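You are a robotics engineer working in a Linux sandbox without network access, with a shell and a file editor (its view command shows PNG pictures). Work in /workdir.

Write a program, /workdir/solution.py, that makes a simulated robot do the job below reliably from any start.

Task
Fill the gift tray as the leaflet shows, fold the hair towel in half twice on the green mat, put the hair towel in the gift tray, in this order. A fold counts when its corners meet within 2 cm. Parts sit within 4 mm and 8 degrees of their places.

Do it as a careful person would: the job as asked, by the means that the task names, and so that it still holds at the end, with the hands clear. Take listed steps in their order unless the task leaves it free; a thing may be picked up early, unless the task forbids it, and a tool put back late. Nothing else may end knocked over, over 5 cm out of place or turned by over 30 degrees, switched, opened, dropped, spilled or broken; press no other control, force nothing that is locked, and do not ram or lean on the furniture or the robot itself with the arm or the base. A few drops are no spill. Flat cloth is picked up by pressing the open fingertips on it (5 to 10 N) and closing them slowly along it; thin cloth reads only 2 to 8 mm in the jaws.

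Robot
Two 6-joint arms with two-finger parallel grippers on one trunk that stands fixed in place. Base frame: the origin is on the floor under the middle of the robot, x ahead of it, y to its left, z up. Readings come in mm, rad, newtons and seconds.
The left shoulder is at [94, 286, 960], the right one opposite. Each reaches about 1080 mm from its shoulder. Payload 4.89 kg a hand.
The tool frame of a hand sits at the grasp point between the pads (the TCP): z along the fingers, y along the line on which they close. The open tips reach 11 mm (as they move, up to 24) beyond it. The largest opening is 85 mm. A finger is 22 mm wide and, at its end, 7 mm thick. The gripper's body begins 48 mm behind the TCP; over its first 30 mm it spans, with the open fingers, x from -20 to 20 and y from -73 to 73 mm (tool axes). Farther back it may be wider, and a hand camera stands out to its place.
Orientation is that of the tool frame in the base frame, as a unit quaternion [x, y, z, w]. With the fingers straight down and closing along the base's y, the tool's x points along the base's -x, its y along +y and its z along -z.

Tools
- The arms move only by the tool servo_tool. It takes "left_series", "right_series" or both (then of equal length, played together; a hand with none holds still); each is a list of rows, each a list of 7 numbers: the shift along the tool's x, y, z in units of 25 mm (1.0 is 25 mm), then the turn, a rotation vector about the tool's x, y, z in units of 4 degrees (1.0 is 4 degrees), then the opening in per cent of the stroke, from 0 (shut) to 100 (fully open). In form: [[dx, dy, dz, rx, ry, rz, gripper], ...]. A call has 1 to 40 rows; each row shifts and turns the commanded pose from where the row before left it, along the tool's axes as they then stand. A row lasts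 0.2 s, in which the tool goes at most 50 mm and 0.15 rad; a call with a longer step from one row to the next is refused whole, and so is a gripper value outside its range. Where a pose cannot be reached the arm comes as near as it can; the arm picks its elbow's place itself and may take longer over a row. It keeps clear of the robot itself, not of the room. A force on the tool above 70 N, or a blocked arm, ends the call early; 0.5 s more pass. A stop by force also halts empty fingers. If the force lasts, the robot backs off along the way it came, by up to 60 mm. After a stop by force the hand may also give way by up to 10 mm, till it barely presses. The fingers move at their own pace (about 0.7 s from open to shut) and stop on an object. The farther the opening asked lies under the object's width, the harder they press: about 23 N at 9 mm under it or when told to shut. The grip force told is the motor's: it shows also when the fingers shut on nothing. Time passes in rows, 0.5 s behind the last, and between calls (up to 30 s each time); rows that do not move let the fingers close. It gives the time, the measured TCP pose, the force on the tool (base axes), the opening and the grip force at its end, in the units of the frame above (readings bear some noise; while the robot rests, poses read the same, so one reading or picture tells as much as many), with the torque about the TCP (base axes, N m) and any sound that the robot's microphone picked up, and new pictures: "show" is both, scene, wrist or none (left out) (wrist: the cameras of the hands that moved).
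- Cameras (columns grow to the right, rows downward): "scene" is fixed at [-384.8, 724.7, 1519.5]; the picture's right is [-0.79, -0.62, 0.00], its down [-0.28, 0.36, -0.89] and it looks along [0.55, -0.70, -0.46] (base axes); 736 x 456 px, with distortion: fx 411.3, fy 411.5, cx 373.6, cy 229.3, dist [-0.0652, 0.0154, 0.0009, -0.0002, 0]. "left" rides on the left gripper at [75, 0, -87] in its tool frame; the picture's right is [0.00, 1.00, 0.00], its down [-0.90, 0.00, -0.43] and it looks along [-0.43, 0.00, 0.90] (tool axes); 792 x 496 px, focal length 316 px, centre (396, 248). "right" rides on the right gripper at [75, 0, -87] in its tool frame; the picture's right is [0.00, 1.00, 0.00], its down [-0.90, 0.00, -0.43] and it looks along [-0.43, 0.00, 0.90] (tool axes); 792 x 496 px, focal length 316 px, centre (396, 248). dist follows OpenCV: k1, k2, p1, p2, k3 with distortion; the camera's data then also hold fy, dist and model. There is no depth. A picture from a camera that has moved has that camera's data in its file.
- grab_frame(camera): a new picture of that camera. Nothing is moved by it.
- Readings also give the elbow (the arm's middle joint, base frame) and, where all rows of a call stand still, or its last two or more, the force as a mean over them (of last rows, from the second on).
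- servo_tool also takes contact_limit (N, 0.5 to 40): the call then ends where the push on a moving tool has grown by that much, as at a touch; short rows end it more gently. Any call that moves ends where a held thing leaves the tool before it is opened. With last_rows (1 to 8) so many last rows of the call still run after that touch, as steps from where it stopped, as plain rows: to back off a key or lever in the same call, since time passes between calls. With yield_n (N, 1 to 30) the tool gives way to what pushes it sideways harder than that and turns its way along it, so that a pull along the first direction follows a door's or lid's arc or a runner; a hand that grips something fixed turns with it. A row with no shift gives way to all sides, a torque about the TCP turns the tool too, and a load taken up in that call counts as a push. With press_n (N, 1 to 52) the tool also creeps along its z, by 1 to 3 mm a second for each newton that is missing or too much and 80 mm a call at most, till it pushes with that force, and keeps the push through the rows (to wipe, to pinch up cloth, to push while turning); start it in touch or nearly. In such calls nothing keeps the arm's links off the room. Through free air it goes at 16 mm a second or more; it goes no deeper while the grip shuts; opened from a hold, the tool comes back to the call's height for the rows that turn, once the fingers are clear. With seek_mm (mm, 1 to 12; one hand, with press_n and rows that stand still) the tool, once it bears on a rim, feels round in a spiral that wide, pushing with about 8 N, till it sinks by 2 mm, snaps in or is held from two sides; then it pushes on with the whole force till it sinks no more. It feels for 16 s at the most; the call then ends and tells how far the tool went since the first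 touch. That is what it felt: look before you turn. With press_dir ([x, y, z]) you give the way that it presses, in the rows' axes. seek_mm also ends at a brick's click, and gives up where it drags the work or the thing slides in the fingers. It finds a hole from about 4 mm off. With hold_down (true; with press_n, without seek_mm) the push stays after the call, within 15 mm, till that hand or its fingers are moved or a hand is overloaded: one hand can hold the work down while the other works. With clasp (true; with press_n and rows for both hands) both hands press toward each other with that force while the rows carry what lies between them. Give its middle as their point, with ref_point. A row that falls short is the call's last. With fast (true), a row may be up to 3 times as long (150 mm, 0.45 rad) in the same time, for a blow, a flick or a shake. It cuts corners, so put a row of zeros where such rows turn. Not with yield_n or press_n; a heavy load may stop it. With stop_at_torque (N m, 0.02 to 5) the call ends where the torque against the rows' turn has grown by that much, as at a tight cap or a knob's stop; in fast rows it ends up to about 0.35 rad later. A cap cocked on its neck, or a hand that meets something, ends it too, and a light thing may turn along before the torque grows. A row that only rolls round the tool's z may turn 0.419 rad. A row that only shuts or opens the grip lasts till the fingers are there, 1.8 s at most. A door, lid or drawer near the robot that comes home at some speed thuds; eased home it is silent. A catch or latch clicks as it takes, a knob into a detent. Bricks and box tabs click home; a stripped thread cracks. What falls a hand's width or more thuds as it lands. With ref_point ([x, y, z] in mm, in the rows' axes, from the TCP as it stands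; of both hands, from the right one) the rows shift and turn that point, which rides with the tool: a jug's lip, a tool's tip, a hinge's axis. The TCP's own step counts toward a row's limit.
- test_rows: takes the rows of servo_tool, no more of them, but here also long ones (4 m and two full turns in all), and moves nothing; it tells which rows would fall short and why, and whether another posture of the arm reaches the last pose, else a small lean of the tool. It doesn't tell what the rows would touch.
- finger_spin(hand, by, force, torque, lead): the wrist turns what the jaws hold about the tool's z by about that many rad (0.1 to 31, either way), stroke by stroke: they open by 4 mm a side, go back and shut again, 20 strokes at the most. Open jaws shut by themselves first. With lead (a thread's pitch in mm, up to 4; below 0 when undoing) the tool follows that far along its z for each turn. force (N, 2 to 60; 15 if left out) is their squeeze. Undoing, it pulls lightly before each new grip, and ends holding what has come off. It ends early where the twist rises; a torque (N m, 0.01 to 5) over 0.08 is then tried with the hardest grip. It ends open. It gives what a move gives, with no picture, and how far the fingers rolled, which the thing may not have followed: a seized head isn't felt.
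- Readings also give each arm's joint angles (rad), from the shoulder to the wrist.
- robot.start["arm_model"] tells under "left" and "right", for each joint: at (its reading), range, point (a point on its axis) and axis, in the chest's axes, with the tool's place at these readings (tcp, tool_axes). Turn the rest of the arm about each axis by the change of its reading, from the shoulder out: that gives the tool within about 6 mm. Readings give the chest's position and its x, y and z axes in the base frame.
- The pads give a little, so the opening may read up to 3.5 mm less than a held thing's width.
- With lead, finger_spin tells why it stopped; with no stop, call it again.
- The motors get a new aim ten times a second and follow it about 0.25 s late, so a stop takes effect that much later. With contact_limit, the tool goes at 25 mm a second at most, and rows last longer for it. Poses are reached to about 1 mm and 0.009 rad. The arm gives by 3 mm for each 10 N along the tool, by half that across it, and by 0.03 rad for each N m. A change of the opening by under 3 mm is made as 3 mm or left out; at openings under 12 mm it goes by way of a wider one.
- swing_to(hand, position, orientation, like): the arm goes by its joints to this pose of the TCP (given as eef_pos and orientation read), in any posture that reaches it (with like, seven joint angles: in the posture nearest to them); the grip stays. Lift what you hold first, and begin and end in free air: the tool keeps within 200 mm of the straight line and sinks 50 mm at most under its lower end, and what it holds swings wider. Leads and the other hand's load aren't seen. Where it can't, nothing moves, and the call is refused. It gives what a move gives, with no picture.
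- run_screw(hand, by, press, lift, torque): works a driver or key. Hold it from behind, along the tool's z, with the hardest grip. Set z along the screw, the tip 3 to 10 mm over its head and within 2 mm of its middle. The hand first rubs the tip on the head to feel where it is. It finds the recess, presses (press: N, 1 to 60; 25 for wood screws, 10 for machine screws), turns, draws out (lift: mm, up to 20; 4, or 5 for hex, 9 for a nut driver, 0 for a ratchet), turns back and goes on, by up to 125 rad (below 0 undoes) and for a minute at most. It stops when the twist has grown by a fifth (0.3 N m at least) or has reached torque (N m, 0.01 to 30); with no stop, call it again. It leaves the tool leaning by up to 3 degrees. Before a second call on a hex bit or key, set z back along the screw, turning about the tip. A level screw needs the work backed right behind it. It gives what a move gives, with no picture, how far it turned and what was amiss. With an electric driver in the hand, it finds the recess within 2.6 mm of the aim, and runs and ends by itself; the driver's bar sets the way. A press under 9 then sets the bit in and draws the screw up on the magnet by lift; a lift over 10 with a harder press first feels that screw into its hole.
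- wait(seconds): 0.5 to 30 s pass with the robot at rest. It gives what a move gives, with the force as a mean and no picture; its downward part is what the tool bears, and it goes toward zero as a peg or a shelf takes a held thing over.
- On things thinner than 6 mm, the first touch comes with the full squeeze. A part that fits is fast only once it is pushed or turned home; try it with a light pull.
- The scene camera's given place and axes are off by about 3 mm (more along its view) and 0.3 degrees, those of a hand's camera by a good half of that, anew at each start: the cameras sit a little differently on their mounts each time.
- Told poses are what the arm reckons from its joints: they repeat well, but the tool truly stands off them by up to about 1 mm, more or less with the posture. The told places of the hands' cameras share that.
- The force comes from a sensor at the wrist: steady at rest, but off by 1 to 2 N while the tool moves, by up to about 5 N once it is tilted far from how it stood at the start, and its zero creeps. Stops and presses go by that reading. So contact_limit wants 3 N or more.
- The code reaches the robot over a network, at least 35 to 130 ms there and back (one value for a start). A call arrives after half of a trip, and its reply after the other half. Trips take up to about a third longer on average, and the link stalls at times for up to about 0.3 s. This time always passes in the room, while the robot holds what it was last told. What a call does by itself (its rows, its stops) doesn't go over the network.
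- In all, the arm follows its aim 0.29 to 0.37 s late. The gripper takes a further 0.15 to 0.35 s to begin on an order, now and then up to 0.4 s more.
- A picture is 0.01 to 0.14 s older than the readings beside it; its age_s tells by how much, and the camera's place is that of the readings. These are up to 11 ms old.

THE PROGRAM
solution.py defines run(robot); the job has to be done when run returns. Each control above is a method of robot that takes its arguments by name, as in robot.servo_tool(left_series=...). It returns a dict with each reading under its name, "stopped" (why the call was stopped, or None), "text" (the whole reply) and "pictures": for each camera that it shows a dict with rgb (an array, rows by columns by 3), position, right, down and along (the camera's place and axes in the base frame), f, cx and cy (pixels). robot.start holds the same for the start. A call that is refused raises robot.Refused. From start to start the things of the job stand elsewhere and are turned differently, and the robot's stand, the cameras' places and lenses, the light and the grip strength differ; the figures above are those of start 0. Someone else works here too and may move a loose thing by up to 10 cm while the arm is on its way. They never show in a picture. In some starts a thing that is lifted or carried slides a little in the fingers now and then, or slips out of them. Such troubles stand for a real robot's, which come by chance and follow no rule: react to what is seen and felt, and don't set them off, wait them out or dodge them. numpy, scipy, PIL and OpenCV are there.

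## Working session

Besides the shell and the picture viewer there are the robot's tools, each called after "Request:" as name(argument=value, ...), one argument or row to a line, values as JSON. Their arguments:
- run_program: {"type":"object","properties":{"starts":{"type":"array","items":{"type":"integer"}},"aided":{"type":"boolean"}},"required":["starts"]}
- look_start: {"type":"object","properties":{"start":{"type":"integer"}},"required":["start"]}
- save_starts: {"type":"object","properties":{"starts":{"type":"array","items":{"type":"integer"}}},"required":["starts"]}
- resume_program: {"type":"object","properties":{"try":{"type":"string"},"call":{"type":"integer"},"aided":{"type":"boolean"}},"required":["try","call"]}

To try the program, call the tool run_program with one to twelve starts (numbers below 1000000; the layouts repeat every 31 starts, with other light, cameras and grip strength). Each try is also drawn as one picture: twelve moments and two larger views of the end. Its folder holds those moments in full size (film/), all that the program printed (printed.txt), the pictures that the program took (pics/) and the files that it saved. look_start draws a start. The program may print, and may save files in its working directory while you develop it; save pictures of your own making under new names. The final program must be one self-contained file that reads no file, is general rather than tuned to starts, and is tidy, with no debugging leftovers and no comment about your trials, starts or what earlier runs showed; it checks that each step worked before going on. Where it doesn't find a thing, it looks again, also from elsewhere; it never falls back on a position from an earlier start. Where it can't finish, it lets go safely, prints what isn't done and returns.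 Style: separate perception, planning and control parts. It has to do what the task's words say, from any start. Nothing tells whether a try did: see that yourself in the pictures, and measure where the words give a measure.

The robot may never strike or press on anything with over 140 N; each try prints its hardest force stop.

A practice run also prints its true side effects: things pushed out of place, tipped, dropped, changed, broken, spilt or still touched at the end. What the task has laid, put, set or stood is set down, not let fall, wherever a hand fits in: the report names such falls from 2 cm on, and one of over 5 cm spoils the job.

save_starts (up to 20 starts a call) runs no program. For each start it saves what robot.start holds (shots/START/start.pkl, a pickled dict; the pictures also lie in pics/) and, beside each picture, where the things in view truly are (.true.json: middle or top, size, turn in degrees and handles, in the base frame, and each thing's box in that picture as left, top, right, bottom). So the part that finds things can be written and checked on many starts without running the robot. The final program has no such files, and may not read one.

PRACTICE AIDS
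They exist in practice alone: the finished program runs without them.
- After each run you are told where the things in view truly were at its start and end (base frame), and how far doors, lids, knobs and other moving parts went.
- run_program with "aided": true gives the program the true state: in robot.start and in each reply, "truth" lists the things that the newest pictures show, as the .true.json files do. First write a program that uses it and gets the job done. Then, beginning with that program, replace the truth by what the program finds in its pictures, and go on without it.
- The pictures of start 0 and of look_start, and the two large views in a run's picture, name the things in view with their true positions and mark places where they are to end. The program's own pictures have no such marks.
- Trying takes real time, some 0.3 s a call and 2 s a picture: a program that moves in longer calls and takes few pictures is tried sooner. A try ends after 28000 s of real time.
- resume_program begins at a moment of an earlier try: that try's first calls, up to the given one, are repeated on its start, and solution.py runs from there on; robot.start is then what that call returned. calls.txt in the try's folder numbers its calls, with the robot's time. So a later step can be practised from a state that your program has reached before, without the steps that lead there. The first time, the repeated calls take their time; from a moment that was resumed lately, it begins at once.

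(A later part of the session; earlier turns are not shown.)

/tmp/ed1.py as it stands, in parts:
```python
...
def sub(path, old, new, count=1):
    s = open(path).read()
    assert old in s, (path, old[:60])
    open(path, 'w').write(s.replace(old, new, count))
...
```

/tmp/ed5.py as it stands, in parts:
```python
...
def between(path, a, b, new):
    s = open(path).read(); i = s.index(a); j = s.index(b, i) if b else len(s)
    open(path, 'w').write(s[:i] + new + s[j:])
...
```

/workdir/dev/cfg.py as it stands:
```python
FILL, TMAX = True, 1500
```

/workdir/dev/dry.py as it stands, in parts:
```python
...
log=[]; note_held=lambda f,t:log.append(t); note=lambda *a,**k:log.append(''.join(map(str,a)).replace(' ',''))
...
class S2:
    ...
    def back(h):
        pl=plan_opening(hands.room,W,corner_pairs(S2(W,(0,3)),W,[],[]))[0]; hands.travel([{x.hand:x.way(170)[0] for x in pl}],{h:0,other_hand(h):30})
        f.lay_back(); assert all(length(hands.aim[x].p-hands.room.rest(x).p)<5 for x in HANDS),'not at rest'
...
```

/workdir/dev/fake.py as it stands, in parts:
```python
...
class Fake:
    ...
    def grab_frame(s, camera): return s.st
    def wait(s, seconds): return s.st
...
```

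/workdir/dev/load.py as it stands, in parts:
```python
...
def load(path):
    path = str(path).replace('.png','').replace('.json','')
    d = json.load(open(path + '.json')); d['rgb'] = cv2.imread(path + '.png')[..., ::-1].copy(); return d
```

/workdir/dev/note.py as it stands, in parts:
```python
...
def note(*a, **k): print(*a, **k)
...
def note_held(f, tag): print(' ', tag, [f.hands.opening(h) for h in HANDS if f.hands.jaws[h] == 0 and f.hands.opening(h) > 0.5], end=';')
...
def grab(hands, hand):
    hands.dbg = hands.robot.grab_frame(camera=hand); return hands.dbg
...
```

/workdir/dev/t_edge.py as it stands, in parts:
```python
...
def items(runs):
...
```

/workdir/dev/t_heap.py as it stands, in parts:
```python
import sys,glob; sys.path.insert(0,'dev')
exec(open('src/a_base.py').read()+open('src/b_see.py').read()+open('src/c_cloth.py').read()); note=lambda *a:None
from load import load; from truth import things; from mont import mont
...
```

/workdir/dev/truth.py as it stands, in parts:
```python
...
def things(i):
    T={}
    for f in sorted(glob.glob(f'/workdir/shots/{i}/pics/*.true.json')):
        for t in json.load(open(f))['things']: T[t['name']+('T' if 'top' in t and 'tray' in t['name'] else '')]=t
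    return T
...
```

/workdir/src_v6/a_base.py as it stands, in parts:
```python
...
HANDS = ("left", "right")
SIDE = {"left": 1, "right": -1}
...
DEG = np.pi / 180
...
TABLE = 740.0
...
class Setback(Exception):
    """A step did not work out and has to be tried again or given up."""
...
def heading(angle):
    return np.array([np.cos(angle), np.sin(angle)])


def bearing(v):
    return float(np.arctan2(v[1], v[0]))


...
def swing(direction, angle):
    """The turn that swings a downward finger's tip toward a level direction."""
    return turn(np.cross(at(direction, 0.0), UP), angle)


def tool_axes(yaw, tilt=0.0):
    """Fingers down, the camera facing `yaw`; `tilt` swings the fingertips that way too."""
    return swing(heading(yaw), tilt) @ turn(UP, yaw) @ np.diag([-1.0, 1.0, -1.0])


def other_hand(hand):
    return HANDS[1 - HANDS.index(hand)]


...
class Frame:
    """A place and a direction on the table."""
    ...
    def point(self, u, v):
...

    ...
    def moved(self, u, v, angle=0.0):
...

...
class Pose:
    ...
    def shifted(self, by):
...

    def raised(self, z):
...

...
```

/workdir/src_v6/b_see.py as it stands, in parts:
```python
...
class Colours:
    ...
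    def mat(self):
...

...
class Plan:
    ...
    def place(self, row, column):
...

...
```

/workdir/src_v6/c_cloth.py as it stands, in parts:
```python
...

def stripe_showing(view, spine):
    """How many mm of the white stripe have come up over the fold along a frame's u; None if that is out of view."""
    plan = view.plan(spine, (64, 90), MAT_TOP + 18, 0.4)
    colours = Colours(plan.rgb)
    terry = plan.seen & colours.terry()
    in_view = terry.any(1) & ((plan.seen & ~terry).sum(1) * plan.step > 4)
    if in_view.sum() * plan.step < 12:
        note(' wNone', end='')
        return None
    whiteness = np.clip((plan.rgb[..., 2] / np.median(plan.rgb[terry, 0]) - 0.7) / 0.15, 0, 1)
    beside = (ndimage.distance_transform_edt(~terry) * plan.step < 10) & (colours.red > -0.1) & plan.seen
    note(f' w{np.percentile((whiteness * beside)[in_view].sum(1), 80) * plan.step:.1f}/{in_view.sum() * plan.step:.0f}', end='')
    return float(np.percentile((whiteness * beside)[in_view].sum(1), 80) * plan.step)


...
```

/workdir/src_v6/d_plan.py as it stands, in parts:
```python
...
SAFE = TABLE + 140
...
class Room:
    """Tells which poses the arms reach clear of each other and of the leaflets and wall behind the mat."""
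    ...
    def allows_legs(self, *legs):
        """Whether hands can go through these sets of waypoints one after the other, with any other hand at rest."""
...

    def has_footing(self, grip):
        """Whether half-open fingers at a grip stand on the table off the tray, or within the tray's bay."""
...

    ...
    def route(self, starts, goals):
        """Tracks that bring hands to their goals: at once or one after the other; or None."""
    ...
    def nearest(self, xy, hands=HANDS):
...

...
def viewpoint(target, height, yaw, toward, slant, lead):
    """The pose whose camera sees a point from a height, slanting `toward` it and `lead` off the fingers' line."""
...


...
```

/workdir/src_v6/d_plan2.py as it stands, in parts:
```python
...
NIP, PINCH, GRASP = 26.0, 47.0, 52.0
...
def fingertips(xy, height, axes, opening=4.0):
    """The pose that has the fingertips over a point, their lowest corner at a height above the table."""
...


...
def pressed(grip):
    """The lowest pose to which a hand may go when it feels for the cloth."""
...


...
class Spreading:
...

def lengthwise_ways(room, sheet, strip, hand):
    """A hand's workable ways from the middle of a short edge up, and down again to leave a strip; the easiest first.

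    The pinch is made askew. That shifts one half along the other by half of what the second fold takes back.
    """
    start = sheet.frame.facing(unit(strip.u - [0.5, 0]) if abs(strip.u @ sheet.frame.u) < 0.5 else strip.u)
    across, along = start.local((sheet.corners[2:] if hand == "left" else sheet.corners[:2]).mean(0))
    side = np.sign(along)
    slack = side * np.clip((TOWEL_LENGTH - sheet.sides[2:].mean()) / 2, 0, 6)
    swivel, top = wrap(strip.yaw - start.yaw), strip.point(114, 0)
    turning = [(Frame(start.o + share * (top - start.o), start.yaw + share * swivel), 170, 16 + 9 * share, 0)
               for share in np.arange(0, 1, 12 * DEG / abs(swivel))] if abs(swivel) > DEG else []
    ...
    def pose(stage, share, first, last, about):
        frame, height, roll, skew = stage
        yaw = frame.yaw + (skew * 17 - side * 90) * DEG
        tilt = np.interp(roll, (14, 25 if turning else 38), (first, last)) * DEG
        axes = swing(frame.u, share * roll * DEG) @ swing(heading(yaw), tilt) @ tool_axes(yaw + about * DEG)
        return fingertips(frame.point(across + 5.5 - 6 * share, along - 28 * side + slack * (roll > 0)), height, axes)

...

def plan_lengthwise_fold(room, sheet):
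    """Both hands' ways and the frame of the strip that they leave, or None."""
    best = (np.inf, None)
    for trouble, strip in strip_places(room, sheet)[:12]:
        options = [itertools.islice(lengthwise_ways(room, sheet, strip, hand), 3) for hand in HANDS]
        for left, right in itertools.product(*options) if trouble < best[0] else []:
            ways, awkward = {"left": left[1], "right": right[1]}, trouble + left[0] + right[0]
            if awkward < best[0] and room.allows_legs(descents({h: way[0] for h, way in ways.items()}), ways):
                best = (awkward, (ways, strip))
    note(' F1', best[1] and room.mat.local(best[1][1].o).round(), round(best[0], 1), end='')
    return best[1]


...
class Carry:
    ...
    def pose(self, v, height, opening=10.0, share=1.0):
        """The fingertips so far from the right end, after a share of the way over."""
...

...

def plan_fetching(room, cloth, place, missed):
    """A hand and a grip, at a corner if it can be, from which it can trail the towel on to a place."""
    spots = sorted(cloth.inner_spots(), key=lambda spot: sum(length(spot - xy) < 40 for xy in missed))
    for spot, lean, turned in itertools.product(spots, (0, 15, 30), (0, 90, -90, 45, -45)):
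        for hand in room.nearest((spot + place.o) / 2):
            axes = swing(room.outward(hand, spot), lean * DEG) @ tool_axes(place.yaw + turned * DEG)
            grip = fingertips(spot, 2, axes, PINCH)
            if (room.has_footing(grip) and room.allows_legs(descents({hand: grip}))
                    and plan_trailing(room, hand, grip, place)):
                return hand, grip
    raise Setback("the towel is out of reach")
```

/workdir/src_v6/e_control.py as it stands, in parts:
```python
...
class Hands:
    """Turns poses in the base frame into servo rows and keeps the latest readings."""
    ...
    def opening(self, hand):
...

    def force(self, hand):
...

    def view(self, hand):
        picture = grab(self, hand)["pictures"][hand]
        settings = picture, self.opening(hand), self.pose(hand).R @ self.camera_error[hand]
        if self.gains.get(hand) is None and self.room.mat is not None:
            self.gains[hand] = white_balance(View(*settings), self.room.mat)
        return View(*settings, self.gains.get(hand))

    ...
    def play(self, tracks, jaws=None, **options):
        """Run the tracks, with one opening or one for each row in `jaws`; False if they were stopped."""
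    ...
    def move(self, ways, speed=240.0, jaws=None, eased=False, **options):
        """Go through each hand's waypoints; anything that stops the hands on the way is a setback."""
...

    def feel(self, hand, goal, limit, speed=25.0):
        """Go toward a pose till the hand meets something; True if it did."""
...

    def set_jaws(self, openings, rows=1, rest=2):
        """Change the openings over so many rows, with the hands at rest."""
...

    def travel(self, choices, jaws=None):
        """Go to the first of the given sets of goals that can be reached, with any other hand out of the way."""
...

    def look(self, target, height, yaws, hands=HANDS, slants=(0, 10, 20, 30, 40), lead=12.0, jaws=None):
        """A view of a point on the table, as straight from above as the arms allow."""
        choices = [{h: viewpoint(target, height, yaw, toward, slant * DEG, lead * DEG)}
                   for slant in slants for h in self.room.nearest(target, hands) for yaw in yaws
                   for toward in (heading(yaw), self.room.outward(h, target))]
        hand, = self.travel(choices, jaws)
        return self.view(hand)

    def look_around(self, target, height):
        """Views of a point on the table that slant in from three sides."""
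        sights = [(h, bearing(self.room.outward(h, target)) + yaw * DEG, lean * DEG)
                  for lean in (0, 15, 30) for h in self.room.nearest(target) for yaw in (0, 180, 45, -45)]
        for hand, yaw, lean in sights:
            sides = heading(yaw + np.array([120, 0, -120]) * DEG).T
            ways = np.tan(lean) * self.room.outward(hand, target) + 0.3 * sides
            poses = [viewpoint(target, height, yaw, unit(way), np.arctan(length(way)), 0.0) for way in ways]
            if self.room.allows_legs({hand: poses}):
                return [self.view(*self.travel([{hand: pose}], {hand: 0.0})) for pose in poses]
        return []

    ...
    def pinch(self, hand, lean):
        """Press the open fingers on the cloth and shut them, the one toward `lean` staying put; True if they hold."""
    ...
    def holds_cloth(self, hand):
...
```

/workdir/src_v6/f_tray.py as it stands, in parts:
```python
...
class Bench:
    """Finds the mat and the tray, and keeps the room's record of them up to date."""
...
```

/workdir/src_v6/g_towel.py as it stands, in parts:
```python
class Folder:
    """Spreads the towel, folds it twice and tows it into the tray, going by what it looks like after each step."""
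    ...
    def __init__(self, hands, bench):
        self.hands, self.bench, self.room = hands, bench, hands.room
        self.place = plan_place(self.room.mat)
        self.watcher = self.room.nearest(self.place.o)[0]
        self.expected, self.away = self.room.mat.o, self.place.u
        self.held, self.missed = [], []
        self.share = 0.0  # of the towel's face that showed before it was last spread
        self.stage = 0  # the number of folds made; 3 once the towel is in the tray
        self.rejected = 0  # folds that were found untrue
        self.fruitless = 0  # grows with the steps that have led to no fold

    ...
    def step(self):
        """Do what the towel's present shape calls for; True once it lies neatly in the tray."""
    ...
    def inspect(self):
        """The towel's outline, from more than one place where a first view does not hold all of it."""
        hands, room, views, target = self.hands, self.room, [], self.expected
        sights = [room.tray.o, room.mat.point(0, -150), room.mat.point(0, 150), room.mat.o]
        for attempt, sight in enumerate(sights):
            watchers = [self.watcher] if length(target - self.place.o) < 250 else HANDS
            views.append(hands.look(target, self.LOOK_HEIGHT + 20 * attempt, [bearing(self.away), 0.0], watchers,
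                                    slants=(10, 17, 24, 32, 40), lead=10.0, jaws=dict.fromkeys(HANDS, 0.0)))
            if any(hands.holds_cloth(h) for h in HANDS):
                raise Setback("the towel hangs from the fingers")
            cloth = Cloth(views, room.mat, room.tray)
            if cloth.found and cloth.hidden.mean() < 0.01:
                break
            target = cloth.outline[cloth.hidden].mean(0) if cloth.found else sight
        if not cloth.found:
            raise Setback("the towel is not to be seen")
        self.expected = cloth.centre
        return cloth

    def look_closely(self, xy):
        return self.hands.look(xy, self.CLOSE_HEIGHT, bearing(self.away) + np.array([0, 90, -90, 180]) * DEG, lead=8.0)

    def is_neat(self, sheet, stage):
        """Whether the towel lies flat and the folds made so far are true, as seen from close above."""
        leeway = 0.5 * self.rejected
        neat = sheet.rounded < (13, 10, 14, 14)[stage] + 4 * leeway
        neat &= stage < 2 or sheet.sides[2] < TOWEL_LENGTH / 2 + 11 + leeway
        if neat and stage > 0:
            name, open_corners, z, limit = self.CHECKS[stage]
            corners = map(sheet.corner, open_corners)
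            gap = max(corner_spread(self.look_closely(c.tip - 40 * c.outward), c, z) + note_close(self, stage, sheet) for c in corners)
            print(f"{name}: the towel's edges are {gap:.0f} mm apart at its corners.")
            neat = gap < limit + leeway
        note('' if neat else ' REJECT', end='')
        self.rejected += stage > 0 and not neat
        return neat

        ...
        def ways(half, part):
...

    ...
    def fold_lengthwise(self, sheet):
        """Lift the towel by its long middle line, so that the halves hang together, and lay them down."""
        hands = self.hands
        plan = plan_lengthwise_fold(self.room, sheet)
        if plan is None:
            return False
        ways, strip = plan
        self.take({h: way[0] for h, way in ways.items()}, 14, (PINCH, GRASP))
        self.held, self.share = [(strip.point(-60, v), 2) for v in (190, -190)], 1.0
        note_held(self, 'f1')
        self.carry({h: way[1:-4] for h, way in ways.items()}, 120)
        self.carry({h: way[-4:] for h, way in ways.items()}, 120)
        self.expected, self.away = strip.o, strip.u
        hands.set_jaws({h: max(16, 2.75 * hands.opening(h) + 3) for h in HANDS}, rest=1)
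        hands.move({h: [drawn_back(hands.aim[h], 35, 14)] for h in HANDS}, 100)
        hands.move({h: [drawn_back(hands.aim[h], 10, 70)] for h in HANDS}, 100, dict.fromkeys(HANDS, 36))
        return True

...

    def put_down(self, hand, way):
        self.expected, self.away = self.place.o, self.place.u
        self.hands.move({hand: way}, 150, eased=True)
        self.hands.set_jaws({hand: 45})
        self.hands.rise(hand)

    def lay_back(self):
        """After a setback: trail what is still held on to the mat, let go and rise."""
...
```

```bash
cd /workdir; cat > /tmp/ed11.py <<'E'
exec(open('/tmp/ed5.py').read().split("P='src/b_see")[0])
P='src/c_cloth.py'
sub(P,'''def stripe_showing(''','''def stirring(first, second):
    """The share of the picture just beyond the fingertips that differs between two pictures from one pose."""
    row, column = int(first["cy"]), int(first["cx"])
    a, b = (cv2.GaussianBlur(np.log(np.float32(picture["rgb"][row - 110:row + 12, column - 130:column + 130]) + 10),
                             (0, 0), 3) for picture in (first, second))
    note(f' st{(np.abs(a - b - np.median(a - b)).max(-1) > 0.25).mean():.2f}', end='')
    return float((np.abs(a - b - np.median(a - b)).max(-1) > 0.25).mean())


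def stripe_showing(''')
P='src/d_plan2.py'
sub(P,'''def plan_fetching(''','''def plan_unhooking(room, hand, start, place):
    """For a towel that is hooked on a finger: the way that trails it, the other hand's grip on it, and the way out."""
    options = itertools.product((35, 15), (0, -40, 40, -80), (0, -80, 80), (0, 20), (0, 90, -90, 180), (0, 90))
    for lean, slant, shift, reach, turned, across in options:
        line = place.moved(0, shift, SIDE[hand] * (90 + slant) * DEG)
        outward = {h: swing(room.outward(h, line.o), reach * DEG) for h in HANDS}
        axes = swing(-line.u, lean * DEG) @ outward[hand] @ tool_axes(place.yaw + turned * DEG)
        way = [start, fingertips(line.point(-140, 0), 420, axes), fingertips(line.point(140, 0), 25, axes)]
        out = way[-1].shifted(-250 * axes[:, 2])
        axes = swing(line.u, 15 * DEG) @ outward[other_hand(hand)] @ tool_axes(place.yaw + across * DEG)
        grip = fingertips(line.point(-40, 0), 2, axes, PINCH)
        holding = {other_hand(hand): [grip.raised(SAFE), pressed(grip), pressed(grip)], hand: [way[-1], way[-1], out]}
        if room.has_footing(grip) and room.allows_legs(holding) and room.allows_legs({hand: way}):
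            note(f' unhook {hand[0]}{lean},{slant},{shift},{reach},{turned},{across}', end='')
            return way, grip, out
    raise Setback("the towel hangs from the fingers")


def plan_fetching(''')
sub(P,'def lengthwise_ways(room, sheet, strip, hand):','def lengthwise_ways(room, sheet, strip, hand, askew):')
sub(P,'(skew * 17 - side * 90)','(skew * askew - side * 90)')
sub(P,'The pinch is made askew. That shifts one half along the other by half of what the second fold takes back.',
      'The pinch is made some degrees askew. That shifts one half along the other, against what the second fold does.')
sub(P,'def plan_lengthwise_fold(room, sheet):','def plan_lengthwise_fold(room, sheet, askew):')
sub(P,'lengthwise_ways(room, sheet, strip, hand), 3)','lengthwise_ways(room, sheet, strip, hand, askew), 3)')
P='src/e_control.py'
sub(P,'''    def view(self, hand):
        picture = grab(self, hand)["pictures"][hand]
        settings = picture, self.opening(hand), self.pose(hand).R @ self.camera_error[hand]
''','''    def picture(self, hand):
        return grab(self, hand)["pictures"][hand]

    def view(self, hand):
        settings = self.picture(hand), self.opening(hand), self.pose(hand).R @ self.camera_error[hand]
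''')
between(P,'''    def look(self, target''','''    def look_around''','''    def face(self, target, height, yaws, hands=HANDS, slants=(0, 10, 20, 30, 40), lead=12.0, jaws=None):
        """Bring a camera as straight above a point on the table as the arms allow; the hand that bears it."""
        choices = [{h: viewpoint(target, height, yaw, toward, slant * DEG, lead * DEG)}
                   for slant in slants for h in self.room.nearest(target, hands) for yaw in yaws
                   for toward in (heading(yaw), self.room.outward(h, target))]
        hand, = self.travel(choices, jaws)
        return hand

    def look(self, *where, **how):
        return self.view(self.face(*where, **how))

''')
P='src/g_towel.py'
sub(P,'''            views.append(hands.look(target, self.LOOK_HEIGHT + 20 * attempt, [bearing(self.away), 0.0], watchers,
                                    slants=(10, 17, 24, 32, 40), lead=10.0, jaws=dict.fromkeys(HANDS, 0.0)))
            if any(hands.holds_cloth(h) for h in HANDS):
                raise Setback("the towel hangs from the fingers")
''','''            hand = hands.face(target, self.LOOK_HEIGHT + 20 * attempt, [bearing(self.away), 0.0], watchers,
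                              slants=(10, 17, 24, 32, 40), lead=10.0)
            self.shut_fingers()
            views.append(hands.view(hand))
''')
sub(P,'''    def look_closely(''','''    def shut_fingers(self):
        """Shut any open fingers. A towel that has stayed on one of them moves with it, and is taken off."""
        hands = self.hands
        before = {hand: hands.picture(hand) for hand in HANDS if hands.jaws[hand] > 0}
        if before:
            hands.set_jaws(dict.fromkeys(before, 0.0), rest=3)
        for hand, picture in before.items():
            if hands.holds_cloth(hand) or stirring(picture, hands.picture(hand)) > 0.06:
                self.unhook(hand)
                raise Setback("the towel had caught on a finger")

    def look_closely(''')
sub(P,'''    def put_down(self''','''    def unhook(self, hand):
        """Trail the towel on to the mat, hold it there with the other hand, and draw the caught finger out of it."""
        hands, helper = self.hands, other_hand(hand)
        way, grip, out = plan_unhooking(self.room, hand, hands.aim[hand], self.place)
        hands.travel([{hand: way[1]}])
        hands.move({hand: way[2:]}, 150, eased=True)
        hands.set_jaws({hand: 30})
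        self.expected, self.away, self.held = self.place.o, self.place.u, []
        tracks = self.room.route(hands.aim, {helper: grip.raised(TABLE + 100)})
        if tracks and hands.play(tracks, {helper: PINCH}):
            hands.feel(helper, pressed(grip), 4)
            hands.pinch(helper, (0.0, 0.0))
            note_held(self, 'pinned')
            hands.move({hand: [out]}, 60)

    def put_down(self''')
sub(P,'plan = plan_lengthwise_fold(self.room, sheet)','plan = plan_lengthwise_fold(self.room, sheet, max(17 - 3 * self.rejected[1], 8))')
sub(P,'''        self.rejected = 0  # folds that were found untrue''','''        self.rejected = [0] * 4  # how often the folds were found untrue at each stage''')
sub(P,'leeway = 0.5 * self.rejected','leeway = 0.5 * sum(self.rejected)')
sub(P,'self.rejected += stage > 0 and not neat','self.rejected[stage] += stage > 0 and not neat')
sub(P,'(13, 10, 14, 14)[stage]','(13, 10, 15, 18)[stage]')
E
python3 /tmp/ed11.py; bash dev/b.sh dev/cfg.py dev/x2.py
cat > dev/t_unhook.py <<'E'
import sys; sys.argv=sys.argv[:1]
exec(open('dev/dry.py').read().split("if __name__")[0])
for i in (0,1,4,5,7,8,9,12,14,28,3,17,18,24,20):
  for h in HANDS:
    T=things(i); m=T.get('green mat') or dict(top=[855,175],yaw=0); M=Frame(np.array(m['top'][:2],float),m['yaw']*DEG+np.pi/2)
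    r=Fake(i); hands=Hands(r,Room(r.start)); hands.room.mat=M; hands.room.tray=M.moved(55,390); hands.room.filled=True; t=time.time()
    f=Folder(hands,Bench(hands)); log.clear(); hands.face(f.place.o,450,[bearing(f.away)],[f.watcher],slants=(10,17,24,32,40),lead=10)
    try: f.unhook(h); f.lay_back()
    except Setback as e: log.append(str(e))
    print(i,h[0],log,f'{time.time()-t:.0f}s',end=' | ' if h=='left' else '\n')
E
python3 dev/t_unhook.py
```

```text
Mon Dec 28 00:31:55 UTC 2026
0 l ['unhookl35,0,80,20,90,0', 'pinned'] 1s | 0 r ['unhookr35,0,0,0,0,0', 'pinned'] 0s
1 l ['the towel hangs from the fingers'] 2s | 1 r ['unhookr35,0,0,0,0,0', 'pinned'] 0s
4 l ['unhookl35,0,0,20,0,0', 'pinned'] 0s | 4 r ['unhookr35,0,0,0,0,0', 'pinned'] 0s
5 l ['unhookl35,0,0,20,0,0', 'pinned'] 0s | 5 r ['unhookr35,0,0,20,0,0', 'pinned'] 0s
7 l ['unhookl35,0,0,20,0,0', 'pinned'] 0s | 7 r ['unhookr35,0,0,0,0,0', 'pinned'] 0s
8 l ['unhookl35,0,0,20,0,0', 'pinned'] 0s | 8 r ['unhookr35,0,0,20,0,0', 'pinned'] 0s
9 l ['unhookl35,0,0,20,0,0', 'pinned'] 0s | 9 r ['unhookr35,0,0,20,0,0', 'pinned'] 0s
12 l ['unhookl35,0,0,20,0,0', 'pinned'] 0s | 12 r ['unhookr35,0,0,20,0,0', 'pinned'] 0s
14 l ['the towel hangs from the fingers'] 2s | 14 r ['unhookr35,0,0,20,0,0', 'pinned'] 0s
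28 l ['unhookl35,0,0,20,0,0', 'pinned'] 0s | 28 r ['unhookr35,0,0,20,0,0', 'pinned'] 0s
3 l ['unhookl15,-40,-80,20,0,0', 'pinned'] 0s | 3 r ['unhookr35,0,-80,20,0,0', 'pinned'] 0s
17 l ['unhookl15,-40,-80,20,0,0', 'pinned'] 0s | 17 r ['unhookr35,0,-80,20,0,0', 'pinned'] 0s
18 l ['unhookl15,-40,-80,20,0,0', 'pinned'] 0s | 18 r ['unhookr35,0,-80,20,0,0', 'pinned'] 0s
24 l ['unhookl15,-40,-80,20,0,0', 'pinned'] 0s | 24 r ['unhookr35,0,-80,20,0,0', 'pinned'] 0s
20 l ['the towel hangs from the fingers'] 2s | 20 r ['unhookr35,0,80,20,0,0', 'pinned'] 0s
```

```bash
cd /workdir; sed -i 's/(0, -40, 40, -80), (0, -80, 80), (0, 20), (0, 90, -90, 180), (0, 90))/(0, -40, 40), (0, -80, 80, 130), (0, 20, 35), (0, 90, -90), (0, 90))/' src/d_plan2.py; bash dev/b.sh dev/cfg.py dev/x2.py; python3 dev/t_unhook.py | grep -E "^(1|14|20|17) "
python3 - <<'E'
import pickle
m=pickle.load(open('shots/11/start.pkl','rb'))['arm_model'] if __import__('os').path.exists('shots/11/start.pkl') else None
open('dev/x8.py','w').write(f'''MODEL = {m!r}
def tc(robot):
    t = [t for t in robot.grab_frame(camera='scene')['truth'] if 'towel' in t['name']]
    return t and t[0]['own_corners']
def run(robot):
    st = {{**robot.grab_frame(camera='right'), **robot.wait(seconds=0.5)}}; st['arm_model'] = MODEL
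    class R:
        start = st
        def __getattr__(s, k): return getattr(robot, k)
    room = Room(st); hands = Hands(R(), room); room.mat = Frame(np.array([825., -205]), 0.); room.tray = room.mat.moved(55, 390); room.filled = True
    hands.jaws = dict.fromkeys(HANDS, 0.0); f = Folder(hands, Bench(hands)); hands.set_jaws(dict.fromkeys(HANDS, 30))
    _move = hands.move
    def move(ways, speed=240., *a, **k):
        if speed != 60: return _move(ways, speed, *a, **k)
        (h, (out,)), = ways.items(); s = hands.aim[h]
        for share in np.linspace(0, 1, 7)[1:]:
            _move({{h: [s.toward(out, share)]}}, 60); print('', hands.force(h).round().tolist(), hands.opening(other_hand(h)), end='')
    hands.move = move
    for k in range(3):
        try: f.step()
        except Setback as e: print('Setback', e); f.lay_back()
        print(tc(robot))
''')
E
bash dev/b.sh dev/cfg.py dev/x8.py
```

```text
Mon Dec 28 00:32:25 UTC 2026
1 l ['unhookl35,0,80,35,0,0', 'pinned'] 1s | 1 r ['unhookr35,0,0,0,0,0', 'pinned'] 0s
14 l ['the towel hangs from the fingers'] 3s | 14 r ['unhookr35,0,0,20,0,0', 'pinned'] 0s
17 l ['unhookl15,-40,-80,20,0,0', 'pinned'] 1s | 17 r ['unhookr35,0,-80,20,0,0', 'pinned'] 0s
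20 l ['unhookl15,-40,130,35,0,90', 'pinned'] 2s | 20 r ['unhookr35,0,-80,35,0,0', 'pinned'] 0s
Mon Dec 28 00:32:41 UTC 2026
```

Request:
resume_program(
  try="058_start1003",
  call=266,
  aided=true,
)

```text
start 1003: the program ran to its end; ended at 827 s after 73 calls; force stops 2, the hardest at 81 N; side effects: wk towel is still touched; picture: runs/059_start1003/film.png
truly, at the start (base frame, mm): mini shampoo middle [698.0, 336.0, 782.0], turned -28.0 degrees; mini conditioner middle [687.0, 228.0, 782.0], turned 70.0 degrees; mini shower gel middle [695.0, 152.0, 782.0], turned 89.0 degrees; wrapped soap middle [685.0, 61.0, 760.0], turned -78.0 degrees; hair towel middle [859.0, -228.0, 764.0], its own corners [[844.0, -238.0, 745.0], [966.0, -328.0, 746.0], [947.0, -169.0, 745.0], [737.0, -91.0, 745.0]], 33% lying open; green mat top [825.0, -205.0, 742.0], turned -90.0 degrees; gift tray top [914.0, 185.0, 745.0], turned 180.0 degrees; gift tray middle [880.0, 185.0, 757.0], turned 180.0 degrees
truly, at the end (base frame, mm): mini shampoo middle [782.0, 282.0, 787.0], turned -28.0 degrees; mini conditioner middle [782.0, 224.0, 787.0], turned 70.0 degrees; mini shower gel middle [781.0, 166.0, 787.0], turned 89.0 degrees; wrapped soap middle [781.0, 95.0, 765.0], turned 0.0 degrees; hair towel middle [432.0, -502.0, 831.0], its own corners [[397.0, -497.0, 700.0], [391.0, -498.0, 595.0], [439.0, -564.0, 825.0], [450.0, -484.0, 1082.0]], 14% lying open; green mat top [825.0, -205.0, 742.0], turned -90.0 degrees; gift tray top [914.0, 185.0, 745.0], turned 180.0 degrees
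truly, parts that move: red mailer left inner wall turns from 90 (shut) to 0 (open) degrees: -0 at the start, -0 to -0 on the way, -0 at the end; red mailer left wall top turns from 90 (shut) to 0 (open) degrees: -0 at the start, -0 to -0 on the way, -0 at the end; red mailer left outer wall turns from 90 (shut) to 0 (open) degrees: -0 at the start, -0 to -0 on the way, -0 at the end; red mailer left front ear turns from 90 (shut) to 0 (open) degrees: -0 at the start, -0 to -0 on the way, -0 at the end; red mailer left back ear turns from 90 (shut) to 0 (open) degrees: 0 at the start, 0 to 0 on the way, 0 at the end; red mailer left lid wing turns from 90 (shut) to 0 (open) degrees: 0 at the start, 0 to 0 on the way, 0 at the end; red mailer front wall turns from 90 (shut) to 0 (open) degrees: 0 at the start, 0 to 0 on the way, 0 at the end; red mailer back wall turns from 90 (shut) to 0 (open) degrees: -0 at the start, -0 to -0 on the way, -0 at the end
 st0.00 st0.31 unhook r35,0,0,0,0,0  pinned [8.8]; [-2.0, 1.0, -1.0] 8.8 [-1.0, 9.0, -4.0] 8.8 [0.0, 30.0, -13.0] 10.0 [-2.0, 1.0, -2.0] 0.0 [-2.0, 2.0, -2.0] 0.0 [-2.0, 4.0, -3.0] 0.0Setback the towel had caught on a finger
[[406.0, -430.0, 705.0], [513.0, -494.0, 591.0], [419.0, -539.0, 825.0], [451.0, -483.0, 1085.0]]
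 st0.00 st0.25 unhook r35,0,0,0,0,0  pinned [5.6]; [-2.0, 1.0, -1.0] 5.6 [-1.0, 1.0, -1.0] 5.6 [-2.0, 5.0, -3.0] 6.4 [-1.0, 15.0, -9.0] 7.2 [-1.0, 17.0, -10.0] 0.8 [1.0, 32.0, -20.0] 2.8Setback the towel had caught on a finger
 STOP <module>:74>run:2169>lay_back:2065>withdraw:1413 stopped in row 6 (left hand): the force on the tool passed its limit a {'l': ([775, -193, 810], [-16.0, -22.0, 21.0]), 'r': ([607, -466, 1036], [17.0, 26.0, -17.0])}
[[559.0, -458.0, 650.0], [645.0, -494.0, 537.0], [594.0, -536.0, 765.0], [585.0, -499.0, 1033.0]]
 st0.00 st0.27 unhook r35,0,0,0,0,0  pinned [4.8]; [-2.0, 1.0, -1.0] 4.8 [-1.0, 5.0, -1.0] 5.2 [-1.0, 15.0, -7.0] 4.4 STOP shut_fingers:1837>unhook:2046>move:2165>move:1370 stopped in row 5 (left hand): the force on the tool passed its limit a {'l': ([792, -176, 782], [0.0, 0.0, 0.0]), 'r': ([792, -445, 919], [-1.0, 0.0, -0.0])}
Setback stopped in row 5 (left hand): the force on the tool passed its limit at 70 N (the readings are from after the stop); the commanded pose is now the measured one
[[368.0, -506.0, 706.0], [385.0, -497.0, 596.0], [435.0, -564.0, 827.0], [450.0, -484.0, 1082.0]]
```

```bash
cd /workdir; ls runs/059_start1003/pics | grep png | tr '\n' ' '; python3 - <<'E'
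import glob,os
from PIL import Image,ImageDraw
num=lambda f:int(os.path.basename(f).split('_')[0])
a=sorted(glob.glob('runs/059_start1003/pics/*_right.png'),key=num)
b=[f'runs/058_start1003/pics/{n}_right.png' for n in (240,255,266,277,328,896,916,918)]+[f for f in sorted(glob.glob('runs/058_start1003/pics/*_right.png'),key=num) if num(f)>918][:3]
sel=a[:9]+b; n=5; W,H=300,290
im=Image.new('RGB',(W*n,H*((len(sel)+n-1)//n)))
for k,f in enumerate(sel):
    x=Image.open(f).convert('RGB'); x=x.crop((246,206,546,496)); ImageDraw.Draw(x).text((2,2),f[5:8]+' '+os.path.basename(f),fill='yellow'); im.paste(x,(k%n*W,k//n*H))
os.remove('view/a.png'); im.save('view/a.png')
E
```

```text
314_right.png 315_right.png 319_left.png 320_right.png 322_left.png 323_right.png 342_scene.png 344_left.png 345_right.png 347_left.png 348_right.png 367_scene.png 369_left.png 370_right.png 372_left.png 373_right.png 390_scene.png 
```

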